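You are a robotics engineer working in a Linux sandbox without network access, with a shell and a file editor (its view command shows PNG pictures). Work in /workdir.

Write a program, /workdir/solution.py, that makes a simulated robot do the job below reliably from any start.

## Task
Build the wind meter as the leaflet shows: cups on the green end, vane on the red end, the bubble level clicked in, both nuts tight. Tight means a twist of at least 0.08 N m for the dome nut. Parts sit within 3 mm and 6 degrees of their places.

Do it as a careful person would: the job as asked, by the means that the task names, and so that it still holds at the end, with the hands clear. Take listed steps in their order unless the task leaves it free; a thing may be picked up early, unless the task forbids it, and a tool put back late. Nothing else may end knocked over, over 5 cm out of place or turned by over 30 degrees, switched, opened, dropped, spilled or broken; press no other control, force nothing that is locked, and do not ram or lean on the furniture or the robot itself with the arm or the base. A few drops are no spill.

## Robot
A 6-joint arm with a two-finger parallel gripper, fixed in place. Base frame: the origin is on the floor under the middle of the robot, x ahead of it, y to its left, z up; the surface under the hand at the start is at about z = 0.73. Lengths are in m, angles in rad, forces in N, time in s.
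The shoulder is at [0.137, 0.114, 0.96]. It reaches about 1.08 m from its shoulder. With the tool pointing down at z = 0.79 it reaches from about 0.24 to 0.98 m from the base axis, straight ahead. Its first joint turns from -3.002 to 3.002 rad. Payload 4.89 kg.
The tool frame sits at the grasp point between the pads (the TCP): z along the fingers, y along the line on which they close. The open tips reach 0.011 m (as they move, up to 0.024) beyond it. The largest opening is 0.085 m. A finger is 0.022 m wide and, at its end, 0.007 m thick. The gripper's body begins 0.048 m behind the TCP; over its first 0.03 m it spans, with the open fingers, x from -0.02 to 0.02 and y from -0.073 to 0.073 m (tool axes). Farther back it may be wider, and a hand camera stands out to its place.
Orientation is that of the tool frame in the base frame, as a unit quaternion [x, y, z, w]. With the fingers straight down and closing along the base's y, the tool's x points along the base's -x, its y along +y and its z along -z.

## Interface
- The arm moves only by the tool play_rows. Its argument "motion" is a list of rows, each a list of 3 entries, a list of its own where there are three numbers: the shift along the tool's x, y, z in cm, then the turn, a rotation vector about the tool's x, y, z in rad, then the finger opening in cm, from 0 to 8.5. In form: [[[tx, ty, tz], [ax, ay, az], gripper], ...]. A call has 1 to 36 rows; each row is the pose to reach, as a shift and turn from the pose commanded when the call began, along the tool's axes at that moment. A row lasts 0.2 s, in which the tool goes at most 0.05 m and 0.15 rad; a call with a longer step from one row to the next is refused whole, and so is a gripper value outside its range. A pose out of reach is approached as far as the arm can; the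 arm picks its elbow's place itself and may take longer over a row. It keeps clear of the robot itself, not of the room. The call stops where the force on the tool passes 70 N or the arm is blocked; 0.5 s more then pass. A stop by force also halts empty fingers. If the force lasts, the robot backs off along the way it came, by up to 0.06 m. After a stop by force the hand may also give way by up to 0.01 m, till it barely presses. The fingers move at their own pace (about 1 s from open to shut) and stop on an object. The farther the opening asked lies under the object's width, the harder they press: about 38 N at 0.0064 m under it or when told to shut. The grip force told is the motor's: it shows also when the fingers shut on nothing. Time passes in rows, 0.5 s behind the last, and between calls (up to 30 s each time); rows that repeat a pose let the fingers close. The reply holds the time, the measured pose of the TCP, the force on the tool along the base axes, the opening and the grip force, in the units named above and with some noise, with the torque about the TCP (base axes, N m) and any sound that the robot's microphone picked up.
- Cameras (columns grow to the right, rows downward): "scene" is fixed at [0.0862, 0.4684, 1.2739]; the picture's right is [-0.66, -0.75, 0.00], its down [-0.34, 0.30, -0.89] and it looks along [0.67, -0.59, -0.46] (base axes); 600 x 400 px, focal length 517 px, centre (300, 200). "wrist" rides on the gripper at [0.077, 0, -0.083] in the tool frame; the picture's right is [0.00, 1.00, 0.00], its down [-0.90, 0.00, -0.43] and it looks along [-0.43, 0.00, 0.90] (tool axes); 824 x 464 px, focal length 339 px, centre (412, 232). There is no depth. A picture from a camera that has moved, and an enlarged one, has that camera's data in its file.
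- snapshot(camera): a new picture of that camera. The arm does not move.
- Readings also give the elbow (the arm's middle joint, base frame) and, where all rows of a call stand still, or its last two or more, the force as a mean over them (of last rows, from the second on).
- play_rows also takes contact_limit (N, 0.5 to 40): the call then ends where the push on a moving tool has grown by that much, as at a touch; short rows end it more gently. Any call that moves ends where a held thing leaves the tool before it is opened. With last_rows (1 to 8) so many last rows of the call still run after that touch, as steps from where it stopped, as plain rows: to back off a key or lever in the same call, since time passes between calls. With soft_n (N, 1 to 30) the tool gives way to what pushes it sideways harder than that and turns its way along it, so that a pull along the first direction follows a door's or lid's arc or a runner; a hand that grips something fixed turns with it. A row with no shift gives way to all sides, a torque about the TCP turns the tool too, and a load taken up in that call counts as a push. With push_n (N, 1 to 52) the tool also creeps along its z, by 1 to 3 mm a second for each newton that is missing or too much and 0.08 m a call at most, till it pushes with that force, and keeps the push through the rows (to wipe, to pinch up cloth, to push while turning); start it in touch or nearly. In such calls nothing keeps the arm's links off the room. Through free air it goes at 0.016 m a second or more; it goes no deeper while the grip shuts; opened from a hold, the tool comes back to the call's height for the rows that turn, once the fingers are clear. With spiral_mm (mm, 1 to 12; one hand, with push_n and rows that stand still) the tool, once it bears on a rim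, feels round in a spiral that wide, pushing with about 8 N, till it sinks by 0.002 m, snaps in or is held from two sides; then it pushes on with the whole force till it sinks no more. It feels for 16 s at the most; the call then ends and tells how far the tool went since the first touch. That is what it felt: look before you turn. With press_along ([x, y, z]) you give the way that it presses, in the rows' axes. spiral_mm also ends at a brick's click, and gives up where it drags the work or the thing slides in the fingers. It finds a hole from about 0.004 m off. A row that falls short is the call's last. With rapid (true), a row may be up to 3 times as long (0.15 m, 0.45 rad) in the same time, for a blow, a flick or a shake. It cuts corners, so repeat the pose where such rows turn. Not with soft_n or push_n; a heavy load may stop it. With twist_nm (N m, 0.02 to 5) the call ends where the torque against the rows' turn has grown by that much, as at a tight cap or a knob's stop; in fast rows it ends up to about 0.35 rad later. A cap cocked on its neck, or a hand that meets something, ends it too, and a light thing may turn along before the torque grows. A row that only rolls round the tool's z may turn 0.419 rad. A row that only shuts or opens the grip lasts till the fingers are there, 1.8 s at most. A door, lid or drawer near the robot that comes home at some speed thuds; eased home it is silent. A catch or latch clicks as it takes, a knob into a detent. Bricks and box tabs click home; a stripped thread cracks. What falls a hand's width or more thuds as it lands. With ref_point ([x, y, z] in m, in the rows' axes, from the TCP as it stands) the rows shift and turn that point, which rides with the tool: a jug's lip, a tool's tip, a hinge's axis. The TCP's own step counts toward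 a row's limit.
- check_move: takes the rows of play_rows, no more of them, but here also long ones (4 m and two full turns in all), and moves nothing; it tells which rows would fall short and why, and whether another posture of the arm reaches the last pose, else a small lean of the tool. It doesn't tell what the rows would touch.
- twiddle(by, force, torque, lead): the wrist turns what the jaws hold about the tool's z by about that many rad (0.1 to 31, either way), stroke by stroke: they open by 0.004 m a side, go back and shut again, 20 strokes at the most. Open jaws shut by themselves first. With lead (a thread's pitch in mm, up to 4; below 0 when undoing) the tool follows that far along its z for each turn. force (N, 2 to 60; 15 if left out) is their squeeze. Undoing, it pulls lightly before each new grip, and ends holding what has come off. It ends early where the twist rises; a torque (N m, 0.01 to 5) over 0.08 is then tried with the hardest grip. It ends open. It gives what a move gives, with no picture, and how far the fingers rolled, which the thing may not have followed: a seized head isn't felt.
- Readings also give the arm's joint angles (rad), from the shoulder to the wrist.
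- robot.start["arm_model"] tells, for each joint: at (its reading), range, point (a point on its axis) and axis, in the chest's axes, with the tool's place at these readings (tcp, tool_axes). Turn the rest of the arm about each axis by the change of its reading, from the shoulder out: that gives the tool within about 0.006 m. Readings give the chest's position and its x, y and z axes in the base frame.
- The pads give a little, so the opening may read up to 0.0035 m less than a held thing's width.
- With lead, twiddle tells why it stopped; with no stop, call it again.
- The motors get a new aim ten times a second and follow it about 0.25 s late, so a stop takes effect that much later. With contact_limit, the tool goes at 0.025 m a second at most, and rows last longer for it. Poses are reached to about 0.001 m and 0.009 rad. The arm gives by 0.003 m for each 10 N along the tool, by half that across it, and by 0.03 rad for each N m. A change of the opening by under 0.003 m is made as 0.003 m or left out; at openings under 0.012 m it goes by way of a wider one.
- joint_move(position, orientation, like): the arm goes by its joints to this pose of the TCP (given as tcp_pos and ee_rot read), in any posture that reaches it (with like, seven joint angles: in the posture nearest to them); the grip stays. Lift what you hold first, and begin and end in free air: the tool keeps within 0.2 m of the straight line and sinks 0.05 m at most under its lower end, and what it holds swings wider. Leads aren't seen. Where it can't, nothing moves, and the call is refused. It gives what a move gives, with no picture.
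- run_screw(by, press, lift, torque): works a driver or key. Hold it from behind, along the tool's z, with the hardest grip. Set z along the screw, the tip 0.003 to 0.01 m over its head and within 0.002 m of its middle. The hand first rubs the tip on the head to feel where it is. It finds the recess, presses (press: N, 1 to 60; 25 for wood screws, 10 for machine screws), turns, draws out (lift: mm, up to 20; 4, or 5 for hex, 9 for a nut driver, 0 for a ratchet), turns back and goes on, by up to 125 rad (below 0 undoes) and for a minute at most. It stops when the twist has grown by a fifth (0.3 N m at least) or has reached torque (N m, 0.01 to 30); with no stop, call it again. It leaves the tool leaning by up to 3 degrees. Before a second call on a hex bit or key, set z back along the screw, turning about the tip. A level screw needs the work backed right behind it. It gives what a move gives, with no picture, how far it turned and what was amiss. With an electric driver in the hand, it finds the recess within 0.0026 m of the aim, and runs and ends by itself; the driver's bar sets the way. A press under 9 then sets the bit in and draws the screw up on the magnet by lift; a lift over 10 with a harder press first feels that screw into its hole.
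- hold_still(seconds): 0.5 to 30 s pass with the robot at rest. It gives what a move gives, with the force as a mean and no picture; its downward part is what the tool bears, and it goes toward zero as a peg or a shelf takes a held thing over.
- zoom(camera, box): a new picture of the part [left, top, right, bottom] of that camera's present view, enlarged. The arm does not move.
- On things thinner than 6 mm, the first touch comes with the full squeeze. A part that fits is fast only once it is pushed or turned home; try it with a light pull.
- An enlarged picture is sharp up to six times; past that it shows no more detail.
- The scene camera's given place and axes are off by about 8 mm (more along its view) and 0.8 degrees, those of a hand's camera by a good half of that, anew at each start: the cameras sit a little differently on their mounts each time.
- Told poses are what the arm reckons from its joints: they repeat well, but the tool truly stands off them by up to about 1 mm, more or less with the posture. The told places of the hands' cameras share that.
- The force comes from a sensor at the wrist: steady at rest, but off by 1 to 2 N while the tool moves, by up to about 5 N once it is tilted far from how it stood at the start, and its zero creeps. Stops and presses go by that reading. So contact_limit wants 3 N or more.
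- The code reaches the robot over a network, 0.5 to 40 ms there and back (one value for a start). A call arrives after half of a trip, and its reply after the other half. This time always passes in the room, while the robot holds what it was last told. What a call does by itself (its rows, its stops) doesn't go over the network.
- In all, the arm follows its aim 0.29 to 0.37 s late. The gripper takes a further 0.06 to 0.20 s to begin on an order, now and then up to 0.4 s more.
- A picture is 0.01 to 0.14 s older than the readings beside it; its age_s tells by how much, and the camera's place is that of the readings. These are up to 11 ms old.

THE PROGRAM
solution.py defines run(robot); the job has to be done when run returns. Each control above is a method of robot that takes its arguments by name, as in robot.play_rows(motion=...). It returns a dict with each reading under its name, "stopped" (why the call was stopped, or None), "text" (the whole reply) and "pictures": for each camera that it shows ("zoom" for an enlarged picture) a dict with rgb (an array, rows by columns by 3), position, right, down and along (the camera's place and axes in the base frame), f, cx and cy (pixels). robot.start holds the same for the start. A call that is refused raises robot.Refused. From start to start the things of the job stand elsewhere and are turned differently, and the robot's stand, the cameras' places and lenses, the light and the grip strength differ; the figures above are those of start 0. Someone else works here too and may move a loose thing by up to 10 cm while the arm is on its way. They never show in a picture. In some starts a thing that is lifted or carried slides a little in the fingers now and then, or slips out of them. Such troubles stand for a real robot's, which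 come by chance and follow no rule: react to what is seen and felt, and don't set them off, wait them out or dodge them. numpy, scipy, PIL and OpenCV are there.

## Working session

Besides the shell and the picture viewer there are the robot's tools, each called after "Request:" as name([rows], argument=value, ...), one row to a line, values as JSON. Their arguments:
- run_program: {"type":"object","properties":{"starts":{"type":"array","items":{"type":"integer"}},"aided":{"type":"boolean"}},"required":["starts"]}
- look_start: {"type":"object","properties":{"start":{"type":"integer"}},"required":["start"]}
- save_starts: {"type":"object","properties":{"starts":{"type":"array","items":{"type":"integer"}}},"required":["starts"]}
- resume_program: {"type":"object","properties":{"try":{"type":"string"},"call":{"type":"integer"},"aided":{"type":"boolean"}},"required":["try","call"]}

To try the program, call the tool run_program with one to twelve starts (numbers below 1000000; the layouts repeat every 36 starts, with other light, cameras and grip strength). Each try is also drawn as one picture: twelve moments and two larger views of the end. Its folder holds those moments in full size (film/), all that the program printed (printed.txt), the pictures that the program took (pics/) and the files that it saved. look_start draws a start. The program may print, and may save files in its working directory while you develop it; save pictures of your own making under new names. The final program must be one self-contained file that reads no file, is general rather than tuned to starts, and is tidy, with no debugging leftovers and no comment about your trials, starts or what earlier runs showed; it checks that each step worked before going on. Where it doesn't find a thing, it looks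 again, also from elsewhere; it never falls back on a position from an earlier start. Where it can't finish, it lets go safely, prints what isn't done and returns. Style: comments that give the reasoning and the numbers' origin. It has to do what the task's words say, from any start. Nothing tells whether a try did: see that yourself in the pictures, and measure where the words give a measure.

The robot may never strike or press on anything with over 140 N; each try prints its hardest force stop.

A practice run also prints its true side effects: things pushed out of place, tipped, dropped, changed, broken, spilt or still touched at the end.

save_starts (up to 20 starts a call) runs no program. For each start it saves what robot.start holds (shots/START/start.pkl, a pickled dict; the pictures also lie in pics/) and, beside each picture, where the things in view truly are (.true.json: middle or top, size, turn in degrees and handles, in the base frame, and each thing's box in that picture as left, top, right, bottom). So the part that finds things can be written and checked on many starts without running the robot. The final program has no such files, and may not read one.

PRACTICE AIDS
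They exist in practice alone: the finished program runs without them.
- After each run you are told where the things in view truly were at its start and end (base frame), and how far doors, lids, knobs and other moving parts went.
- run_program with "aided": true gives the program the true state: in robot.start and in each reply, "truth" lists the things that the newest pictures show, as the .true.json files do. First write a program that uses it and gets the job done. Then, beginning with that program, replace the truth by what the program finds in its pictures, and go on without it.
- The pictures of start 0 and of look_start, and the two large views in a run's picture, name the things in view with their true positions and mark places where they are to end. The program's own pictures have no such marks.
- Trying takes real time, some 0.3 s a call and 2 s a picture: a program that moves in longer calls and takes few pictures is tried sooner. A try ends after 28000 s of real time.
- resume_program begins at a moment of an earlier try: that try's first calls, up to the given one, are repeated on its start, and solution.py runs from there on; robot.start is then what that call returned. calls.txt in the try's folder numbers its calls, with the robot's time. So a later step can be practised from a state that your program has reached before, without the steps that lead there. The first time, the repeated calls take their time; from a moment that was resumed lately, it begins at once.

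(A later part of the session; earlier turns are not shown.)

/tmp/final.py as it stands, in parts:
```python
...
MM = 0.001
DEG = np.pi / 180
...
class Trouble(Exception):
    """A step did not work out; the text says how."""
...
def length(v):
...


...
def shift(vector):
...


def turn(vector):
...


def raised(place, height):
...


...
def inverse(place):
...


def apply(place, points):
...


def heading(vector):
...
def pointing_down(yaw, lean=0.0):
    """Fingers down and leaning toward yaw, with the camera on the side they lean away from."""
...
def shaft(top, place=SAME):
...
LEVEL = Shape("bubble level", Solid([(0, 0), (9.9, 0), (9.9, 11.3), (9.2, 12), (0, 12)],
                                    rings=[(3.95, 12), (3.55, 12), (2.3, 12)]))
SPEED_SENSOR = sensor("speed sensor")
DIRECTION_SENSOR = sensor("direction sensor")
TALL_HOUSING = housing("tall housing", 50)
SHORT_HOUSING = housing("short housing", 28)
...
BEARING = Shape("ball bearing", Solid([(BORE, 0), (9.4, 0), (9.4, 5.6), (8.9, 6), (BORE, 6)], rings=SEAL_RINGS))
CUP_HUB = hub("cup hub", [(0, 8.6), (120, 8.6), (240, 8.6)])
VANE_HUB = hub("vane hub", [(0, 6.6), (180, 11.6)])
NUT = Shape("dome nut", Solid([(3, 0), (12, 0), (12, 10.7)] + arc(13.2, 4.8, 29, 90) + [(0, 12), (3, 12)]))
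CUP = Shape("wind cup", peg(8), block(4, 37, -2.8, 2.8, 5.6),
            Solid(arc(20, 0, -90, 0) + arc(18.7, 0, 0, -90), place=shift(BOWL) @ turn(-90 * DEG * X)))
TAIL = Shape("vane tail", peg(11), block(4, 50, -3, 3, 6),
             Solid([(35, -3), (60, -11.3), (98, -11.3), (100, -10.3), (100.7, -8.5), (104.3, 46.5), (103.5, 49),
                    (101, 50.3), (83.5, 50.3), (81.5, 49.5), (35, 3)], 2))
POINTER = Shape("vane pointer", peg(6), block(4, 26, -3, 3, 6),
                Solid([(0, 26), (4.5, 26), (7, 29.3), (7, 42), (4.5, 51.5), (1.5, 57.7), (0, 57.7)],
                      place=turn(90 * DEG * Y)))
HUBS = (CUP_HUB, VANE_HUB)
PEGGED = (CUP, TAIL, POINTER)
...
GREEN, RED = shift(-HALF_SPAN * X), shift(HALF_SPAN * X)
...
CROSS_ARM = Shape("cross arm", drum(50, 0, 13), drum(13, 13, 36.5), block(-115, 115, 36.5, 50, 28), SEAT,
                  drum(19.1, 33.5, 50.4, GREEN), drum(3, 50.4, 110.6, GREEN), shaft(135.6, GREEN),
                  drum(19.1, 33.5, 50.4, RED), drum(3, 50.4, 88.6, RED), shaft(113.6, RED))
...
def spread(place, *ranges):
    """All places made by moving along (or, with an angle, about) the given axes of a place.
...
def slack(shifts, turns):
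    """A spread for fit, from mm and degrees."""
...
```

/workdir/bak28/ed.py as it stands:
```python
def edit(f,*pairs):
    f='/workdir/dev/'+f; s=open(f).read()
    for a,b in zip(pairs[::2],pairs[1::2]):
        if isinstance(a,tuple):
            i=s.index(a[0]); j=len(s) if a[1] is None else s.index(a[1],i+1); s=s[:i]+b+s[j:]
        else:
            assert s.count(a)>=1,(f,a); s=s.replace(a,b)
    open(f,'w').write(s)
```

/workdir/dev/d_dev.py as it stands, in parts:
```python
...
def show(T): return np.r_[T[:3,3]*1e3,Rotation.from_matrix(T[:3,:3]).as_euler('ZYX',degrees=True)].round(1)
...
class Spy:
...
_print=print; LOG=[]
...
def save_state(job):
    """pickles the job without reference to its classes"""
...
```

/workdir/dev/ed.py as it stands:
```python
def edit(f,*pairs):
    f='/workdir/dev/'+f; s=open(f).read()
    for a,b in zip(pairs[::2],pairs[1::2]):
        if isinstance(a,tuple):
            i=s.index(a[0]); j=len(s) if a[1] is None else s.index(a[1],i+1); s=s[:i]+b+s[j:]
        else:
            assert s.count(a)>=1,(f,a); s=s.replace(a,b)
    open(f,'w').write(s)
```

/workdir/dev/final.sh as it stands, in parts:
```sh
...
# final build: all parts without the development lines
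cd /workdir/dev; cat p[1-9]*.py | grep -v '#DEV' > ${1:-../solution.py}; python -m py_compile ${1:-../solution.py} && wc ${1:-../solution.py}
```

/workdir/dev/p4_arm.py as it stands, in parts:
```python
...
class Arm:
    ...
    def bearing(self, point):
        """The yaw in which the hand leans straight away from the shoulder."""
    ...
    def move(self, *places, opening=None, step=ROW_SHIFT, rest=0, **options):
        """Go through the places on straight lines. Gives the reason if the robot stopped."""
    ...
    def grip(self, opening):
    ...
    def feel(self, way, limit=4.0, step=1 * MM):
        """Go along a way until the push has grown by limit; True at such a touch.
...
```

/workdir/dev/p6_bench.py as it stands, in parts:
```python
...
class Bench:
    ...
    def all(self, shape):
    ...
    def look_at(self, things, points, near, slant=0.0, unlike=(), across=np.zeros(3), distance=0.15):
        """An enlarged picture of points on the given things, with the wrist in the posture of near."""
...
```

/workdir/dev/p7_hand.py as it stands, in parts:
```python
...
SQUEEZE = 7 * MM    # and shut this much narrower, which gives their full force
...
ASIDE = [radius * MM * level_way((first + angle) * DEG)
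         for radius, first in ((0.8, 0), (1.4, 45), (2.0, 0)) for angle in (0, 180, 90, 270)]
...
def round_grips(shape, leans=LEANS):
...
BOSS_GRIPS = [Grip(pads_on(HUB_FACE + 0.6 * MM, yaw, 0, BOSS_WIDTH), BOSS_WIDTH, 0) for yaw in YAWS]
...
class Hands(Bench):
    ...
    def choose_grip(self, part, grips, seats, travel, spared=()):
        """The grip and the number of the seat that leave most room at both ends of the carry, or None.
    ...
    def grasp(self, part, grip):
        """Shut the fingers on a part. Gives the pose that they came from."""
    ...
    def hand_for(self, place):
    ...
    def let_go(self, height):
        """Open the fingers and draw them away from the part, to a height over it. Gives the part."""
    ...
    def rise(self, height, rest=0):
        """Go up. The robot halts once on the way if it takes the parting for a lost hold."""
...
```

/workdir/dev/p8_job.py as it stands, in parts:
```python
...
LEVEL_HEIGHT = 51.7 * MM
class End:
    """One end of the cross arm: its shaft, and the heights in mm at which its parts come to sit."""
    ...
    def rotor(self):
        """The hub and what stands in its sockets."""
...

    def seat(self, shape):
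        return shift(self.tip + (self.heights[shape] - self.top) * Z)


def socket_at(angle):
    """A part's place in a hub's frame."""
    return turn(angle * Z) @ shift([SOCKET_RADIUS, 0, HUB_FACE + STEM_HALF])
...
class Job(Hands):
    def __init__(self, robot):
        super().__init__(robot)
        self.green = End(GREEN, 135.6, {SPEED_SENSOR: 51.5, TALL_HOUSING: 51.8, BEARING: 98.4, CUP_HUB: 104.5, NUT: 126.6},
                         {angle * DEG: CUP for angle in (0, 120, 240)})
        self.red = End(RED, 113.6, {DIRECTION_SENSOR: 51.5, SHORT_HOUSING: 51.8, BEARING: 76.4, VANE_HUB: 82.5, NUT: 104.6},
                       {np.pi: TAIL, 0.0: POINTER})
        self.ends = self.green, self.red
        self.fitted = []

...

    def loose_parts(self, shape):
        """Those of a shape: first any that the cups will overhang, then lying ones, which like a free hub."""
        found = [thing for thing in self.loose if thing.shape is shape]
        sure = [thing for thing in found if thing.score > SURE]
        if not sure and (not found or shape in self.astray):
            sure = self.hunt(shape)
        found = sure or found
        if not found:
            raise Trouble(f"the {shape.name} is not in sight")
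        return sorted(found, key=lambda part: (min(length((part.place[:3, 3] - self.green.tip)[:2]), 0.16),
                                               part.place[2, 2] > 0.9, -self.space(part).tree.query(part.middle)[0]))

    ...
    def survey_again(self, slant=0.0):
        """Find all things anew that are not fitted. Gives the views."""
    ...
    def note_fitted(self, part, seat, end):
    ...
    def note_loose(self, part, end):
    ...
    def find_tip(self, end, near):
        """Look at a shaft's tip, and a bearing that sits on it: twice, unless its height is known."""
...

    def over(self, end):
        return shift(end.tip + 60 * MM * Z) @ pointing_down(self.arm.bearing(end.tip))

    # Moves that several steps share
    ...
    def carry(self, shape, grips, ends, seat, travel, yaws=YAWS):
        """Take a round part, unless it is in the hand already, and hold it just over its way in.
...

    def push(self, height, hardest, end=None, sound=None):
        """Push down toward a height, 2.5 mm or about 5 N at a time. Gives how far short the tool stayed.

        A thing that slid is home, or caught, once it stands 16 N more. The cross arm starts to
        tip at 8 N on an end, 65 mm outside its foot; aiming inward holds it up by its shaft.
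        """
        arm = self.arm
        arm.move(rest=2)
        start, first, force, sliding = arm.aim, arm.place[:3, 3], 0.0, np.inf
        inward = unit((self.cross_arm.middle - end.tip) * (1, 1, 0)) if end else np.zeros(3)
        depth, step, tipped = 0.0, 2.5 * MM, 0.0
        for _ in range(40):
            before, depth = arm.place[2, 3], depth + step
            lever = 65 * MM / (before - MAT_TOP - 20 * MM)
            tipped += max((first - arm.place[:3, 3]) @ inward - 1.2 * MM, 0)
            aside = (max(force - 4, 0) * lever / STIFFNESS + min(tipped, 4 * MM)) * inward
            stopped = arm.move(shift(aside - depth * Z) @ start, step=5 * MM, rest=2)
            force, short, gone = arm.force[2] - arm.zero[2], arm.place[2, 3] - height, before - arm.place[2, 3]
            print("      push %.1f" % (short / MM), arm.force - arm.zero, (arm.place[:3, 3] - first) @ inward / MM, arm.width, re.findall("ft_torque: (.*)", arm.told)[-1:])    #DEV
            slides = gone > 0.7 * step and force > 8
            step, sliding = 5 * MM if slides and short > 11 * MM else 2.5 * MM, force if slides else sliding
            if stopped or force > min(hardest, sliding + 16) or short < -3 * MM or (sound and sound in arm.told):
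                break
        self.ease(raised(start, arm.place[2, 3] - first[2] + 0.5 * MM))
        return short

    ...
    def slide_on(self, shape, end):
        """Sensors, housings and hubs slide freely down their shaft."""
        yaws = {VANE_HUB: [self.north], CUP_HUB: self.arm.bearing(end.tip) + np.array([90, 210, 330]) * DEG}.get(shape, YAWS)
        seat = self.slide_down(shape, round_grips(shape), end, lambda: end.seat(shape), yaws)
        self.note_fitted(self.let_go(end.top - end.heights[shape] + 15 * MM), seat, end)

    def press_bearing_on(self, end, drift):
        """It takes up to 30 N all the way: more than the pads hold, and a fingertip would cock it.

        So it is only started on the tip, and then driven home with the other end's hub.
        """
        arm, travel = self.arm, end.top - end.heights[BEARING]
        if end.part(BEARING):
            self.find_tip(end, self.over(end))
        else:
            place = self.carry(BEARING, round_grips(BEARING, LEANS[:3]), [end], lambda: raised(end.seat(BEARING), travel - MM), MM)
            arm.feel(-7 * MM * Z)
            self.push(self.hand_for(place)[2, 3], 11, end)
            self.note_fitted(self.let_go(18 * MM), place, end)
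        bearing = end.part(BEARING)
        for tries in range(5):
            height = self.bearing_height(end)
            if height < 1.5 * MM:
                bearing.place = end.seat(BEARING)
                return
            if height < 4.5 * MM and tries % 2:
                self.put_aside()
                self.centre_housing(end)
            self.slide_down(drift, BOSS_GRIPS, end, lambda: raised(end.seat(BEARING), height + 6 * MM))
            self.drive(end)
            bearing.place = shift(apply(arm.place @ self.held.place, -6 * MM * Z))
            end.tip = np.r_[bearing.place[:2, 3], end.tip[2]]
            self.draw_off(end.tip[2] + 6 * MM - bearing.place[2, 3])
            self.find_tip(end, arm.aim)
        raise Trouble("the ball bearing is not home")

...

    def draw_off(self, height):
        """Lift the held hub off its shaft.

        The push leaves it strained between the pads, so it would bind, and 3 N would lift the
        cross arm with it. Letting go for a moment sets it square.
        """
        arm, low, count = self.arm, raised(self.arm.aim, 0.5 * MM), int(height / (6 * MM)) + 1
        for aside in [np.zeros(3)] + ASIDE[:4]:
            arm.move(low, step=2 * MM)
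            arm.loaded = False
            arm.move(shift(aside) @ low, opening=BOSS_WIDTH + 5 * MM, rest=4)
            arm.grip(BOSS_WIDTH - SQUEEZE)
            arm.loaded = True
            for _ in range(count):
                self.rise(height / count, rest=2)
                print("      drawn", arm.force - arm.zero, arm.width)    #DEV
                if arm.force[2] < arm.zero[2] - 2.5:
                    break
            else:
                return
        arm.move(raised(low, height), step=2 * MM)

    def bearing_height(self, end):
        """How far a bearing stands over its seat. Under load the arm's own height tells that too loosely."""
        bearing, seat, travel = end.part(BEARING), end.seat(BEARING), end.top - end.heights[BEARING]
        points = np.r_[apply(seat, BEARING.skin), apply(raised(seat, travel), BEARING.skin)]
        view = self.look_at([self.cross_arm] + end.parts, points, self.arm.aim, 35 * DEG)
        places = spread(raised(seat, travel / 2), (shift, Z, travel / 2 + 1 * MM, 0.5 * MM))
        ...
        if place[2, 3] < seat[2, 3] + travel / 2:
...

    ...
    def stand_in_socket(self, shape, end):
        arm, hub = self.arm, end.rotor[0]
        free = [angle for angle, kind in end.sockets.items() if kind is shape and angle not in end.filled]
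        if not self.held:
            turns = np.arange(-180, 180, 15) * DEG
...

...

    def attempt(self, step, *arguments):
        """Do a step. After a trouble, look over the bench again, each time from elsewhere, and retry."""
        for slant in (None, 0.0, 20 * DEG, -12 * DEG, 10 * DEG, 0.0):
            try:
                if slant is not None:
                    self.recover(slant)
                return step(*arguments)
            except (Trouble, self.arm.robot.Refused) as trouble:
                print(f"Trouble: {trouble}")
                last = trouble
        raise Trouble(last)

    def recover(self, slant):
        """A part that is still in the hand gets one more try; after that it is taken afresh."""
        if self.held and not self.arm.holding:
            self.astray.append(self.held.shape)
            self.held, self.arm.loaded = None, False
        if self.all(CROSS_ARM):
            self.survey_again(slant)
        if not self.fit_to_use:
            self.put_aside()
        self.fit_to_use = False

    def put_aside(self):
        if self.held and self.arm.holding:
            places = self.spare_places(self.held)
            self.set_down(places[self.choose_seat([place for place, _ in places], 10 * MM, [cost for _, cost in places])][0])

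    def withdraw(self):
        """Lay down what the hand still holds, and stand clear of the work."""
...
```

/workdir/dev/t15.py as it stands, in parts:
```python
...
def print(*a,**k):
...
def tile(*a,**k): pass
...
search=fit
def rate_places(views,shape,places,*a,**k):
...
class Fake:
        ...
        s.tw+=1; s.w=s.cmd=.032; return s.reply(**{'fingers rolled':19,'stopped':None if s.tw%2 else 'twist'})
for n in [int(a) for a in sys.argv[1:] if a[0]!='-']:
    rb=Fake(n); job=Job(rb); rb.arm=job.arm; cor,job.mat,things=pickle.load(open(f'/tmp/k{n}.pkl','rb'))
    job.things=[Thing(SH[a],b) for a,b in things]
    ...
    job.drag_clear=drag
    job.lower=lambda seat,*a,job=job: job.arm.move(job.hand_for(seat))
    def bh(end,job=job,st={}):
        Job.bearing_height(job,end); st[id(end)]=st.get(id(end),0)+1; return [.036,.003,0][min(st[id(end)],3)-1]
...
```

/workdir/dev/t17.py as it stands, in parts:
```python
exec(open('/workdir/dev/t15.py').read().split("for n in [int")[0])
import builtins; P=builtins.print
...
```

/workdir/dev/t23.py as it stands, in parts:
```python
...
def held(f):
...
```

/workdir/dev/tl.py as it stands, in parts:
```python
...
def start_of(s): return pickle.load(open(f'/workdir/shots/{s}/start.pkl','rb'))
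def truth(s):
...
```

```bash
cd /workdir/dev; cat > /tmp/e.py <<'E'
import sys; sys.path.insert(0,'/workdir/dev')
from ed import edit
edit('p8_job.py',
('''        self.green = End(GREEN''','''        self.ends = self.green'''),
'''        self.green = End(GREEN, 135.6, {SPEED_SENSOR: 51.5, TALL_HOUSING: 51.8, BEARING: 98.4, CUP_HUB: 104.5,
                                        VANE_HUB: 104.5, NUT: 126.6}, {angle * DEG: CUP for angle in (0, 120, 240)})
        self.red = End(RED, 113.6, {DIRECTION_SENSOR: 51.5, SHORT_HOUSING: 51.8, BEARING: 76.4, VANE_HUB: 82.5,
                                    CUP_HUB: 82.5, NUT: 104.6}, {np.pi: TAIL, 0.0: POINTER})
''',
'''    def seat(self, shape):
        return shift(self.tip + (self.heights[shape] - self.top) * Z)
''','''    def seat(self, shape):
        return shift(self.tip + (self.heights[shape] - self.top) * Z)

    def free_sockets(self, shape):
        return [angle for angle, kind in self.sockets.items() if kind is shape and angle not in self.filled]
''',
'''        free = [angle for angle, kind in end.sockets.items() if kind is shape and angle not in end.filled]
''','''        free = end.free_sockets(shape)
''',
'''    def loose_parts(self, shape):''','''    def level_seat(self):
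        return shift(np.mean([end.tip + (LEVEL_HEIGHT - end.top) * Z for end in self.ends], 0))

    def loose_parts(self, shape):''',
'''        arm = self.arm

        def seat():
            return shift(np.mean([end.tip + (LEVEL_HEIGHT - end.top) * Z for end in self.ends], 0))

        for _ in range(3):
            place = self.carry(LEVEL, round_grips(LEVEL), self.ends, seat, 3 * MM)
''','''        arm = self.arm
        for _ in range(3):
            place = self.carry(LEVEL, round_grips(LEVEL), self.ends, self.level_seat, 3 * MM)
''',
'''    def over(self, end):
        return shift(end.tip + 60 * MM * Z) @ pointing_down(self.arm.bearing(end.tip))
''','''    def find_dropped(self, part):
        """Whether a part that slipped out just over its shaft, socket or seat has dropped in there."""
        shape = part.shape
        seats = [(self.level_seat(), 3 * MM, None, None)] * (shape is LEVEL)
        for end in self.ends:
            seats += [(end.rotor[0].place @ socket_at(angle), 5 * MM, end, angle) for angle in end.free_sockets(shape)]
            if shape in end.heights:
                seats.append((end.seat(shape), end.top - end.heights[shape] + 6 * MM, end, None))
        seat, travel, end, socket = min(seats, key=lambda entry: length((entry[0] - part.place)[:2, 3]))
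        if length((seat - part.place)[:2, 3]) > 10 * MM:
            return False
        middle = shift(seat[:3, 3] + travel / 2 * Z) @ turn(heading(part.place[:3, 0]) * Z)
        places = spread(middle, (shift, Z, travel / 2 + MM, MM), (shift, X, 3 * MM, MM), (shift, Y, 3 * MM, MM))
        points, views = np.r_[apply(places[0], shape.skin), apply(places[-1], shape.skin)], []
        near = shift(part.middle + 50 * MM * Z) @ pointing_down(self.arm.bearing(part.middle))
        for slant in (35 * DEG, 10 * DEG):
            views.append(self.look_at([self.cross_arm] + self.fitted, points, near, slant, views))
        place, met = search(views, shape, places[rate_places(views, shape, places, MM).argmax()],
                            slack(1, [3, 3, 12 if shape in HUBS + PEGGED else 0.01]))
        print("   dropped", shape.name, round(met, 2), show(inverse(seat) @ place)); tile("dropped %.2f" % met, views, shape, place)    #DEV
        if met < 0.42:
            return False
        part.place = shift(place[:3, 3]) @ turn(heading(place[:3, 0]) * Z)
        self.things.append(part)
        if end:
            self.note_fitted(part, part.place, end)
        if socket is not None:
            end.filled[socket] = part
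        return True

    def over(self, end):
        return shift(end.tip + 60 * MM * Z) @ pointing_down(self.arm.bearing(end.tip))
''',
'''    def push(self, height, hardest''','''    def take_back(self, part, end, grips):
        """Take hold of a part that has dropped onto a shaft."""
        choice = self.choose_grip(part, grips, [(part.place, 0)], 30 * MM)
        if not choice:
            raise Trouble(f"there is no room to take the {part.shape.name}")
        self.grasp(part, choice[0])
        self.note_loose(part, end)

    def push(self, height, hardest''',
'''        """Sensors, housings and hubs slide freely down their shaft."""
''','''        """Sensors, housings and hubs slide freely down their shaft, so one that was dropped on it may be home."""
        dropped = end.part(shape)
        if dropped:
            if dropped.place[2, 3] < end.seat(shape)[2, 3] + 2 * MM:
                return
            self.take_back(dropped, end, round_grips(shape))
            self.draw_off(end)
''',
('''        if end.part(BEARING):
            self.find_tip(end, self.over(end))''','''        else:
            place = self.carry(BEARING'''),
'''        if end.part(drift):
            self.take_back(end.part(drift), end, BOSS_GRIPS)
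            self.lift_from_bearing(end)
        elif end.part(BEARING):
            self.find_tip(end, self.over(end))
''',
('''            bearing.place = shift(apply(arm.place @ self.held.place, -6''','''        raise Trouble("the ball bearing is not home")'''),
'''            self.lift_from_bearing(end)
''',
('''    def draw_off(self, height):''','''    def bearing_height'''),
'''    def lift_from_bearing(self, end):
        end.part(BEARING).place = place = shift(apply(self.arm.place @ self.held.place, -6 * MM * Z))
        end.tip = np.r_[place[:2, 3], end.tip[2]]
        self.draw_off(end)
        self.find_tip(end, self.arm.aim)

    def draw_off(self, end):
        """Lift the held part off its shaft.

        A push leaves it strained between the pads, so it would bind, and 3 N would lift the
        cross arm with it. Letting go for a moment sets it square.
        """
        arm, low, width = self.arm, raised(self.arm.aim, 0.5 * MM), self.arm.opening + SQUEEZE
        height = max(end.tip[2] - (arm.place @ self.held.place)[2, 3], 0) + 12 * MM
        count = int(height / (6 * MM)) + 1
        for aside in [np.zeros(3)] + ASIDE[:4]:
            arm.move(low, step=2 * MM)
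            arm.loaded = False
            arm.move(shift(aside) @ low, opening=width + 5 * MM, rest=4)
            arm.grip(width - SQUEEZE)
            arm.loaded = True
            for _ in range(count):
                self.rise(height / count, rest=2)
                print("      drawn", arm.force - arm.zero, arm.width)    #DEV
                if arm.force[2] < arm.zero[2] - 2.5:
                    break
            else:
                return
        arm.move(raised(low, height), step=2 * MM)

''',
('''    def attempt(self, step''','''    def put_aside'''),
'''    def attempt(self, step, *arguments):
        """Do a step, and again after a trouble. The bench is looked over from a new side each time."""
        last = None
        for slant in np.array([0, 0, 20, -12, 10, 0, 20, -12]) * DEG:
            try:
                if last:
                    self.recover(last, slant)
                return step(*arguments)
            except (Trouble, self.arm.robot.Refused) as trouble:
                print(f"Trouble: {trouble}")
                last = trouble
        raise Trouble(last)

    def recover(self, trouble, slant):
        """Make sure of what is in doubt. A part that is still held gets one more try, and is then taken afresh."""
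        arm, part = self.arm, self.held
        if part and not arm.holding:
            self.astray.append(part.shape)
            self.held, arm.loaded, part.place = None, False, arm.place @ part.place
            if self.find_dropped(part):
                return
        if self.all(CROSS_ARM) and not (self.held and isinstance(trouble, Misfit)):
            self.survey_again(slant)
        if not self.fit_to_use:
            self.put_aside()
        self.fit_to_use = False

''')
E
python /tmp/e.py; cat mk.sh final.sh; time python t15.py 9 7 2>&1 | tail -22
```

```text
#!/bin/bash
cd /workdir/dev; cat p[0-9]*.py d_dev.py "$@" > ../solution.py; python -m pyflakes ../solution.py 2>/dev/null | head; python -m py_compile ../solution.py
#!/bin/bash
# final build: all parts without the development lines
cd /workdir/dev; cat p[1-9]*.py | grep -v '#DEV' > ${1:-../solution.py}; python -m py_compile ${1:-../solution.py} && wc ${1:-../solution.py}
== 9 [0, 0, 122]
   turned -90.0 0.042 [0 0 0] None []
   turned 50.14318257055885 0.042 [0 0 0] None []
== calls 611 pics 148 t 753 cpu 45
== 7 [93, 92, 45]
   lay nearer vane hub [ 948.63 -283.97  737.99   84.36   -0.     -0.  ] [673.34  -0.98 738.    77.28   0.     0.  ] [ 947.16 -282.92  764.8   144.36   10.    180.  ]
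   turned -90.0 0.042 [0 0 0] None []
   lay nearer wind cup [1013.04  168.36  747.39   85.72   12.62   45.28] [725.99 -12.87 742.78 167.28 -12.66  90.  ] [1005.74  194.23  760.1    78.71   24.95  150.51]
   turned -119.99999999999999 0.042 [0 0 0] None []
   turned 37.1763296513875 0.042 [0 0 0] None []
== calls 670 pics 160 t 877 cpu 60
real	1m47.198s
user	1m46.919s
sys	0m0.111s
```

```bash
cd /workdir/dev; cat > /tmp/e.py <<'E'
import sys; sys.path.insert(0,'/workdir/dev')
from ed import edit
edit('p8_job.py',
'''                seats.append((end.seat(shape), end.top - end.heights[shape] + 6 * MM, end, None))
''','''                lowest = shift(end.tip - 5 * MM * Z) if shape in (BEARING, NUT) else end.seat(shape)
                seats.append((lowest, end.tip[2] + 6 * MM - lowest[2, 3], end, None))
''')
E
python /tmp/e.py; ls ../shots | tr '\n' ' '; python - <<'E'
exec(open('/workdir/dev/tl.py').read())
for s in sorted(int(x) for x in os.listdir('/workdir/shots')):
    st=start_of(s); print(s,st['tcp_pos'],np.round(st['pictures']['scene']['position'],4),[t['centre'] for t in truth(s) if 'cross' in t['name']])
E
```

```text
0 1 10 11 12 13 14 15 16 17 2 3 4 5 6 7 8 9 0 [0.5533, -0.1724, 1.0202] [0.0862 0.4684 1.2739] [[0.768, -0.125, 0.806]]
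1 [0.4266, 0.26, 1.0358] [0.348  0.7764 1.0953] [[0.818, -0.025, 0.806]]
2 [0.2895, -0.374, 1.0417] [0.2087 0.6525 1.2916] [[0.718, -0.075, 0.806]]
3 [0.4301, 0.2461, 1.0108] [0.5111 0.7839 1.2384] [[0.91, 0.012, 0.806]]
4 [0.585, -0.0491, 1.0887] [ 0.4245 -0.7922  1.1878] [[0.768, 0.025, 0.806]]
5 [0.5584, -0.0491, 1.0693] [0.173  0.5116 1.1745] [[0.813, -0.176, 0.806]]
6 [0.5559, 0.25, 1.026] [-0.3752  0.7495  1.0518] [[0.49, 0.525, 0.806]]
7 [0.4719, 0.3784, 1.0403] [ 0.6011 -0.9016  1.0662] [[0.818, -0.075, 0.806]]
8 [0.5863, -0.0183, 1.1078] [ 0.4092 -0.8084  1.2255] [[0.835, -0.056, 0.806]]
9 [0.4288, -0.2654, 1.066] [-0.4789 -0.5846  1.093 ] [[0.379, -0.638, 0.806]]
10 [0.495, 0.3583, 1.0452] [ 0.2039 -0.7092  1.0959] [[0.868, -0.025, 0.806]]
11 [0.5399, 0.0439, 1.0754] [ 0.3038 -0.8306  1.2551] [[0.768, -0.125, 0.806]]
12 [0.3919, -0.2238, 1.1056] [0.1712 0.7719 1.1349] [[0.908, -0.006, 0.806]]
13 [0.6116, -0.0244, 1.0618] [0.4843 0.7931 1.1373] [[0.718, -0.025, 0.806]]
14 [0.5427, 0.1406, 1.0294] [0.0998 0.5746 1.1602] [[0.818, -0.025, 0.806]]
15 [0.3958, -0.3227, 1.0311] [0.0065 0.6048 1.2853] [[0.762, 0.059, 0.806]]
16 [0.4377, -0.066, 1.0082] [0.1828 0.5791 1.2012] [[0.768, -0.075, 0.806]]
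17 [0.415, -0.1184, 1.0082] [ 0.5234 -0.9095  1.0662] [[0.817, -0.098, 0.806]]
```

```bash
cd /workdir/dev; cat > /tmp/e.py <<'E'
import sys; sys.path.insert(0,'/workdir/dev')
from ed import edit
edit('p8_job.py',
('''        arm, part = self.arm, self.held
        if part and not arm.holding:
            self.astray.append(part.shape)''','''        if self.all(CROSS_ARM) and not (self.held and'''),
'''        arm, part = self.arm, self.held
        if part:
            # One that is on a shaft or in a socket is best left there.
            origin = apply(arm.place, part.place[:3, 3])
            sunk = max(end.tip[2] - origin[2] if length((end.tip - origin)[:2]) < 17 * MM else 0 for end in self.ends)
            if sunk > 0 or not arm.holding:
                self.astray.append(part.shape)
                self.things.remove(self.let_go(sunk + 15 * MM))
                if self.find_dropped(part):
                    return
''')
E
python /tmp/e.py; cat > e9.py <<'E'

KEYS={(.2895,-.374):'A',(.5427,.1406):'B'}
PLAN={'A':[('carry',LEVEL,1),('carry',SPEED_SENSOR,1),('carry',TALL_HOUSING,1),('carry',BEARING,1),('draw',VANE_HUB,1),('carry',CUP_HUB,2),('socket',CUP,1),('socket',TAIL,1),('carry',NUT,1)],
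      'B':[('held',DIRECTION_SENSOR,1),('mid',SHORT_HOUSING,1),('carry',VANE_HUB,1),('draw',CUP_HUB,1),('held',VANE_HUB,4),('held',CUP,2),('held',POINTER,1),('held',NUT,2)]}
class Dropper(Job):
    plan=[]; counts={}
    def due(s,when):
        k=(when,s.held.shape); s.counts[k]=s.counts.get(k,0)+1
        return k+(s.counts[k],) in s.plan
    def drop(s):
        arm=s.arm; o=arm.opening; print('DROP',s.held.shape.name,show(arm.place@s.held.place)); arm.loaded=False
        arm.move(opening=arm.width+8*MM,rest=4); arm.grip(o); arm.loaded=True; print('   width',arm.width,arm.holding)
        raise Trouble('dropped by the harness')
    def carry(s,*a,**k):
        r=super().carry(*a,**k)
        if s.due('carry'): s.drop()
        return r
    def check_held(s):
        if s.fit_to_use and s.held.shape and s.arm.place[2,3]>.83 and s.due('held'): s.drop()
        super().check_held()
    def lower(s,seat,*a):
        if s.held.shape in PEGGED and s.due('socket'):
            s.arm.feel(-10*MM*Z); s.drop()
        elif s.held.shape is SHORT_HOUSING and s.due('mid'):
            s.arm.feel(-14*MM*Z); s.drop()
        super().lower(seat,*a)
    def rise(s,h,rest=0):
        super().rise(h,rest)
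        if rest and s.held and s.held.shape in HUBS:
            s.ups=getattr(s,'ups',0)+1
            if s.ups>=4 and s.due('draw'): s.drop()
def run(robot):
    spy=Spy(robot); job=Dropper(spy); job.k=0
    Dropper.plan=PLAN.get(next((v for k,v in KEYS.items() if length(np.array(robot.start['tcp_pos'][:2])-k)<.003),None),[])
    steps=job.steps()
    try:
        while job.k<len(steps):
            print('##',job.k,steps[job.k][0],'call',spy.n,'t',spy.clock,'wall',round(time.monotonic()-T0)); job.arm.told=''; save_state(job)
            job.attempt(*steps[job.k][1:]); job.k+=1
        print('## done call',spy.n,'t',spy.clock); job.arm.told=''; save_state(job)
    except Trouble as e: print('GAVE UP',e); _print('GAVE UP',job.k,e)
    except Cap: _print('CAP'); return
    except Exception: print(traceback.format_exc()); _print('CRASH'); return
    try: job.withdraw()
    except Exception: print(traceback.format_exc())
MAXTROUBLE=22; MAXWALL=5400
E
./mk.sh e9.py; cat > t26.py <<'E'
"""offline smoke test of the drop recovery"""
src=open('/workdir/dev/t15.py').read()
src=src.replace("rb=Fake(n); job=Job(rb)","rb=Fake(n); Dropper.plan=PLAN[VAR]; Dropper.counts={}; job=Dropper(rb)")
src=src.replace("for n in [int","e=open('/workdir/dev/e9.py').read(); exec(e[:e.index('def run')])\ndef dr(s):\n    print('== drop',s.held.shape.name); s.arm.robot.w=s.arm.width=s.arm.opening; raise Trouble('dropped')\nDropper.drop=dr\nfor n in [int")
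src=src.replace("    job.lower=lambda seat,*a,job=job: job.arm.move(job.hand_for(seat))\n","    Hands.lower=lambda job,seat,*a: job.arm.move(job.hand_for(seat))\n")
import sys; VAR=sys.argv.pop(1)
exec(src)
E
(python t26.py A 4 2>&1 | tail -40) & (python t26.py B 16 > /tmp/b.txt 2>&1); wait; tail -40 /tmp/b.txt
```

```text
== 4 [86, 127, 80]
== drop bubble level
Trouble: dropped
== drop speed sensor
Trouble: dropped
Trouble: there is no room to put the speed sensor in its place
Trouble: there is no room to put the speed sensor in its place
== drop tall housing
Trouble: dropped
== drop ball bearing
Trouble: dropped
== drop vane hub
Trouble: dropped
== drop cup hub
Trouble: dropped
== drop wind cup
Trouble: dropped
   turned -75.0 0.042 [0 0 0] None []
   lay nearer wind cup [878.52 288.46 741.32 143.7   -7.47 127.24] [671.73 -16.62 742.78 165.79 -12.66  90.  ] [ 834.37  328.12  766.5  -164.01   -3.   -160.56]
   turned -135.0 0.042 [0 0 0] None []
== drop vane tail
Trouble: dropped
   turned 29.873620085681267 0.042 [0 0 0] None []
== drop dome nut
Trouble: dropped
== calls 784 pics 202 t 979 cpu 71
== 16 [0, 78, 97]
== drop direction sensor
Trouble: dropped
== drop short housing
Trouble: dropped
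== drop vane hub
Trouble: dropped
== drop cup hub
Trouble: dropped
== drop wind cup
Trouble: dropped
   lay nearer wind cup [867.04 186.1  745.26 121.97   9.88  78.32] [629.35 -44.03 742.78  77.53 -12.66  90.  ] [ 835.02  241.58  752.5  -110.39  -27.73 -162.76]
   turned -90.0 0.042 [0 0 0] None []
== drop vane pointer
Trouble: dropped
   turned 37.18396322002105 0.042 [0 0 0] None []
!! screw the green end's nut tight ^^^^^^^^^^^^^^^^^^^^^^^^^^^^^^^^
  File "/workdir/dev/p8_job.py", line 246, in plan_pick
    parts = self.loose_parts(shape)
  File "/workdir/dev/p8_job.py", line 88, in loose_parts
    sure = self.hunt(shape)
  File "/workdir/dev/p7_hand.py", line 237, in hunt
    plan = self.plan_of(self.overview(), known)
  File "/workdir/dev/p6_bench.py", line 208, in plan_of
    return Plan(views, self.mat, MAT_HALF + 0.11, self.mat_colour, covering)
  File "/workdir/dev/p5_find.py", line 116, in __init__
    logs = np.log(view.rgb * (MAT_COLOUR / mat_colour) + 10).astype(np.float32)
                              ~~~~~~~~~~~^~~~~~~~~~~~
TypeError: unsupported operand type(s) for /: 'int' and 'NoneType'

== calls 602 pics 155 t 760 cpu 51
```

```bash
cd /workdir/dev; cat > /tmp/e.py <<'E'
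import sys; sys.path.insert(0,'/workdir/dev')
from ed import edit
edit('p8_job.py',
'''        choice = self.choose_grip(part, grips, [(part.place, 0)], 30 * MM)
''','''        seat = raised(part.place, end.seat(part.shape)[2, 3] - part.place[2, 3])
        choice = self.choose_grip(part, grips, [(seat, 0)], end.tip[2] - seat[2, 3])
''')
E
python /tmp/e.py; ./mk.sh e9.py; timeout 100 python t26.py A 4 2>&1 | head -12
```

```text
== 4 [86, 127, 80]
== drop bubble level
Trouble: dropped
== drop speed sensor
Trouble: dropped
== drop tall housing
Trouble: dropped
== drop ball bearing
Trouble: dropped
== drop vane hub
Trouble: dropped
== drop cup hub
```

Request:
run_program(starts=[2,14,7,9])

```text
start 2: the program ran to its end; ended at 2251 s after 882 calls; force stops 0; side effects: none; picture: runs/031_start2/film.png
truly, at the start (base frame, m): cross arm on its foot middle [0.718, -0.075, 0.806], turned -90.0 degrees; speed sensor middle [0.537, 0.272, 0.742], turned 21.0 degrees; tall housing middle [0.55, -0.05, 0.763], turned -99.0 degrees; ball bearing middle [0.603, 0.105, 0.752], turned -90.0 degrees; cup hub middle [0.695, 0.312, 0.749], turned 125.0 degrees; wind cup middle [0.81, 0.239, 0.744], turned -134.0 degrees; wind cup middle [0.75, 0.176, 0.764], turned 90.0 degrees; wind cup middle [0.598, 0.177, 0.744], turned 145.0 degrees; direction sensor middle [0.865, 0.095, 0.742], turned 47.0 degrees; short housing middle [0.861, -0.006, 0.752], turned 43.0 degrees; ball bearing middle [0.603, -0.255, 0.752], turned -90.0 degrees; vane hub middle [0.816, -0.208, 0.749], turned 2.0 degrees; vane tail middle [0.706, -0.34, 0.783], turned -90.0 degrees; vane pointer middle [0.781, -0.317, 0.761], turned -90.0 degrees; dome nut middle [0.64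, 0.244, 0.747], turned -136.0 degrees; dome nut middle [0.57, -0.456, 0.747], turned -102.0 degrees
truly, at the end (base frame, m): cross arm on its foot middle [0.714, -0.075, 0.806], turned -90.0 degrees; tall housing middle [0.714, 0.04, 0.815], turned -100.0 degrees; cup hub middle [0.714, 0.04, 0.854], turned 0.0 degrees; wind cup middle [0.695, 0.086, 0.86], turned 120.0 degrees; wind cup middle [0.683, 0.0, 0.861], turned -120.0 degrees; wind cup middle [0.764, 0.034, 0.861], turned 0.0 degrees; short housing middle [0.715, -0.19, 0.804], turned 29.0 degrees; vane hub middle [0.715, -0.19, 0.832], turned -94.0 degrees; vane tail middle [0.721, -0.125, 0.853], turned 86.0 degrees; vane pointer middle [0.781, -0.317, 0.761], turned -90.0 degrees; dome nut middle [0.64, 0.244, 0.747], turned -136.0 degrees; dome nut middle [0.57, -0.456, 0.747], turned -102.0 degrees; bubble level middle [0.714, -0.075, 0.796], turned -40.0 degrees; right bearing peg middle [0.603, -0.255, 0.745], turned -90.0 degrees; vane holder middle [0.744, -0.318, 0.75], turned -90.0 degrees; green kit board middle [0.698, -0.075, 0.734], turned -90.0 degrees
GAVE UP 14 the vane tail is not in sight

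start 14: the program ran to its end; ended at 1802 s after 770 calls; force stops 0; side effects: none; picture: runs/031_start14/film.png
truly, at the start (base frame, m): cross arm on its foot middle [0.818, -0.025, 0.806], turned -90.0 degrees; speed sensor middle [0.947, -0.002, 0.742], turned -85.0 degrees; tall housing middle [0.651, -0.101, 0.763], turned 79.0 degrees; ball bearing middle [0.703, 0.155, 0.752], turned -90.0 degrees; cup hub middle [0.88, 0.337, 0.749], turned 110.0 degrees; wind cup middle [0.938, 0.236, 0.744], turned -71.0 degrees; wind cup middle [0.85, 0.226, 0.764], turned 90.0 degrees; wind cup middle [0.788, 0.226, 0.764], turned 90.0 degrees; direction sensor middle [0.645, -0.212, 0.742], turned 109.0 degrees; short housing middle [0.714, -0.399, 0.752], turned 165.0 degrees; ball bearing middle [0.703, -0.205, 0.752], turned -90.0 degrees; vane hub middle [0.863, -0.373, 0.749], turned -72.0 degrees; vane tail middle [0.805, -0.29, 0.783], turned -90.0 degrees; vane pointer middle [0.88, -0.267, 0.761], turned -90.0 degrees; dome nut middle [0.637, 0.268, 0.747], turned 123.0 degrees; dome nut middle [0.639, -0.308, 0.747], turned -81.0 degrees
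truly, at the end (base frame, m): cross arm on its foot middle [0.815, -0.025, 0.806], turned -88.0 degrees; tall housing middle [0.811, 0.09, 0.815], turned 112.0 degrees; cup hub middle [0.811, 0.09, 0.854], turned 87.0 degrees; wind cup middle [0.82, 0.14, 0.859], turned 88.0 degrees; wind cup middle [0.868, 0.098, 0.744], turned 157.0 degrees; wind cup middle [0.849, 0.058, 0.86], turned -33.0 degrees; short housing middle [0.819, -0.139, 0.804], turned -164.0 degrees; vane hub middle [0.819, -0.139, 0.832], turned -88.0 degrees; vane tail middle [0.806, -0.29, 0.783], turned -90.0 degrees; vane pointer middle [0.881, -0.267, 0.761], turned -90.0 degrees; dome nut middle [0.637, 0.268, 0.747], turned 123.0 degrees; dome nut middle [0.639, -0.308, 0.747], turned -81.0 degrees; bubble level middle [0.815, -0.025, 0.796], turned -145.0 degrees; left bearing peg middle [0.703, 0.155, 0.745], turned -90.0 degrees; right bearing peg middle [0.703, -0.205, 0.745], turned -90.0 degrees; green kit board middle [0.798, -0.025, 0.734], turned -90.0 degrees
GAVE UP 13 there is no free way for the arm

start 7: the program ran to its end; ended at 1631 s after 731 calls; force stops 0; side effects: none; picture: runs/031_start7/film.png
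truly, at the start (base frame, m): cross arm on its foot middle [0.818, -0.075, 0.806], turned -90.0 degrees; speed sensor middle [0.653, -0.069, 0.742], turned -109.0 degrees; tall housing middle [0.907, -0.169, 0.763], turned 113.0 degrees; ball bearing middle [0.703, 0.105, 0.752], turned -90.0 degrees; cup hub middle [0.936, 0.038, 0.749], turned 107.0 degrees; wind cup middle [1.013, 0.206, 0.736], turned 99.0 degrees; wind cup middle [0.849, 0.192, 0.749], turned -66.0 degrees; wind cup middle [0.719, 0.163, 0.744], turned 1.0 degrees; direction sensor middle [0.958, -0.104, 0.742], turned -131.0 degrees; short housing middle [0.651, 0.009, 0.752], turned -2.0 degrees; ball bearing middle [0.703, -0.255, 0.752], turned -90.0 degrees; vane hub middle [0.948, -0.283, 0.749], turned 85.0 degrees; vane tail middle [0.805, -0.34, 0.783], turned -90.0 degrees; vane pointer middle [0.88, -0.317, 0.761], turned -90.0 degrees; dome nut middle [0.709, 0.319, 0.747], turned -23.0 degrees; dome nut middle [0.639, -0.33, 0.747], turned -171.0 degrees
truly, at the end (base frame, m): cross arm on its foot middle [0.813, -0.076, 0.806], turned -90.0 degrees; tall housing middle [0.813, 0.04, 0.815], turned 144.0 degrees; cup hub middle [0.813, 0.039, 0.854], turned -89.0 degrees; wind cup middle [0.772, 0.069, 0.86], turned 151.0 degrees; wind cup middle [0.859, 0.059, 0.86], turned 31.0 degrees; wind cup middle [0.807, -0.011, 0.86], turned -89.0 degrees; short housing middle [0.814, -0.19, 0.804], turned -17.0 degrees; vane hub middle [0.814, -0.191, 0.832], turned -90.0 degrees; vane tail middle [0.814, -0.126, 0.856], turned 90.0 degrees; vane pointer middle [0.814, -0.231, 0.835], turned -90.0 degrees; dome nut middle [0.813, 0.039, 0.875], turned -31.0 degrees; dome nut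 middle [0.814, -0.191, 0.853], turned -152.0 degrees; bubble level middle [0.813, -0.076, 0.796], turned 155.0 degrees; right bearing peg middle [0.703, -0.255, 0.745], turned -90.0 degrees; left bearing peg middle [0.703, 0.105, 0.745], turned -90.0 degrees; green kit board middle [0.798, -0.075, 0.734], turned -90.0 degrees

start 9: the program ran to its end; ended at 1371 s after 622 calls; force stops 0; side effects: none; picture: runs/031_start9/film.png
truly, at the start (base frame, m): cross arm on its foot middle [0.379, -0.638, 0.806], turned -136.0 degrees; speed sensor middle [0.22, -0.615, 0.742], turned 72.0 degrees; tall housing middle [0.432, -0.778, 0.763], turned -54.0 degrees; ball bearing middle [0.428, -0.43, 0.752], turned -136.0 degrees; cup hub middle [0.516, -0.371, 0.749], turned -69.0 degrees; wind cup middle [0.652, -0.484, 0.746], turned 158.0 degrees; wind cup middle [0.582, -0.486, 0.764], turned 44.0 degrees; wind cup middle [0.539, -0.441, 0.764], turned 44.0 degrees; direction sensor middle [0.553, -0.673, 0.742], turned 158.0 degrees; short housing middle [0.478, -0.727, 0.752], turned 77.0 degrees; ball bearing middle [0.17, -0.68, 0.752], turned -136.0 degrees; vane hub middle [0.358, -0.806, 0.749], turned -128.0 degrees; vane tail middle [0.18, -0.813, 0.783], turned -136.0 degrees; vane pointer middle [0.249, -0.851, 0.761], turned -136.0 degrees; dome nut middle [0.333, -0.416, 0.747], turned 51.0 degrees; dome nut middle [0.236, -0.547, 0.747], turned 90.0 degrees
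truly, at the end (base frame, m): cross arm on its foot middle [0.379, -0.634, 0.806], turned -136.0 degrees; tall housing middle [0.461, -0.554, 0.815], turned -33.0 degrees; cup hub middle [0.462, -0.554, 0.854], turned -137.0 degrees; wind cup middle [0.457, -0.504, 0.86], turned 103.0 degrees; wind cup middle [0.508, -0.575, 0.86], turned -17.0 degrees; wind cup middle [0.421, -0.583, 0.86], turned -137.0 degrees; short housing middle [0.296, -0.714, 0.804], turned 77.0 degrees; vane hub middle [0.296, -0.714, 0.832], turned -137.0 degrees; vane tail middle [0.344, -0.67, 0.856], turned 43.0 degrees; vane pointer middle [0.266, -0.741, 0.835], turned -137.0 degrees; dome nut middle [0.296, -0.714, 0.853], turned 48.0 degrees; dome nut middle [0.461, -0.554, 0.875], turned 121.0 degrees; bubble level middle [0.379, -0.634, 0.796], turned -72.0 degrees; left bearing peg middle [0.428, -0.43, 0.745], turned -136.0 degrees; right bearing peg middle [0.17, -0.68, 0.745], turned -136.0 degrees; green kit board middle [0.366, -0.623, 0.734], turned -136.0 degrees
```

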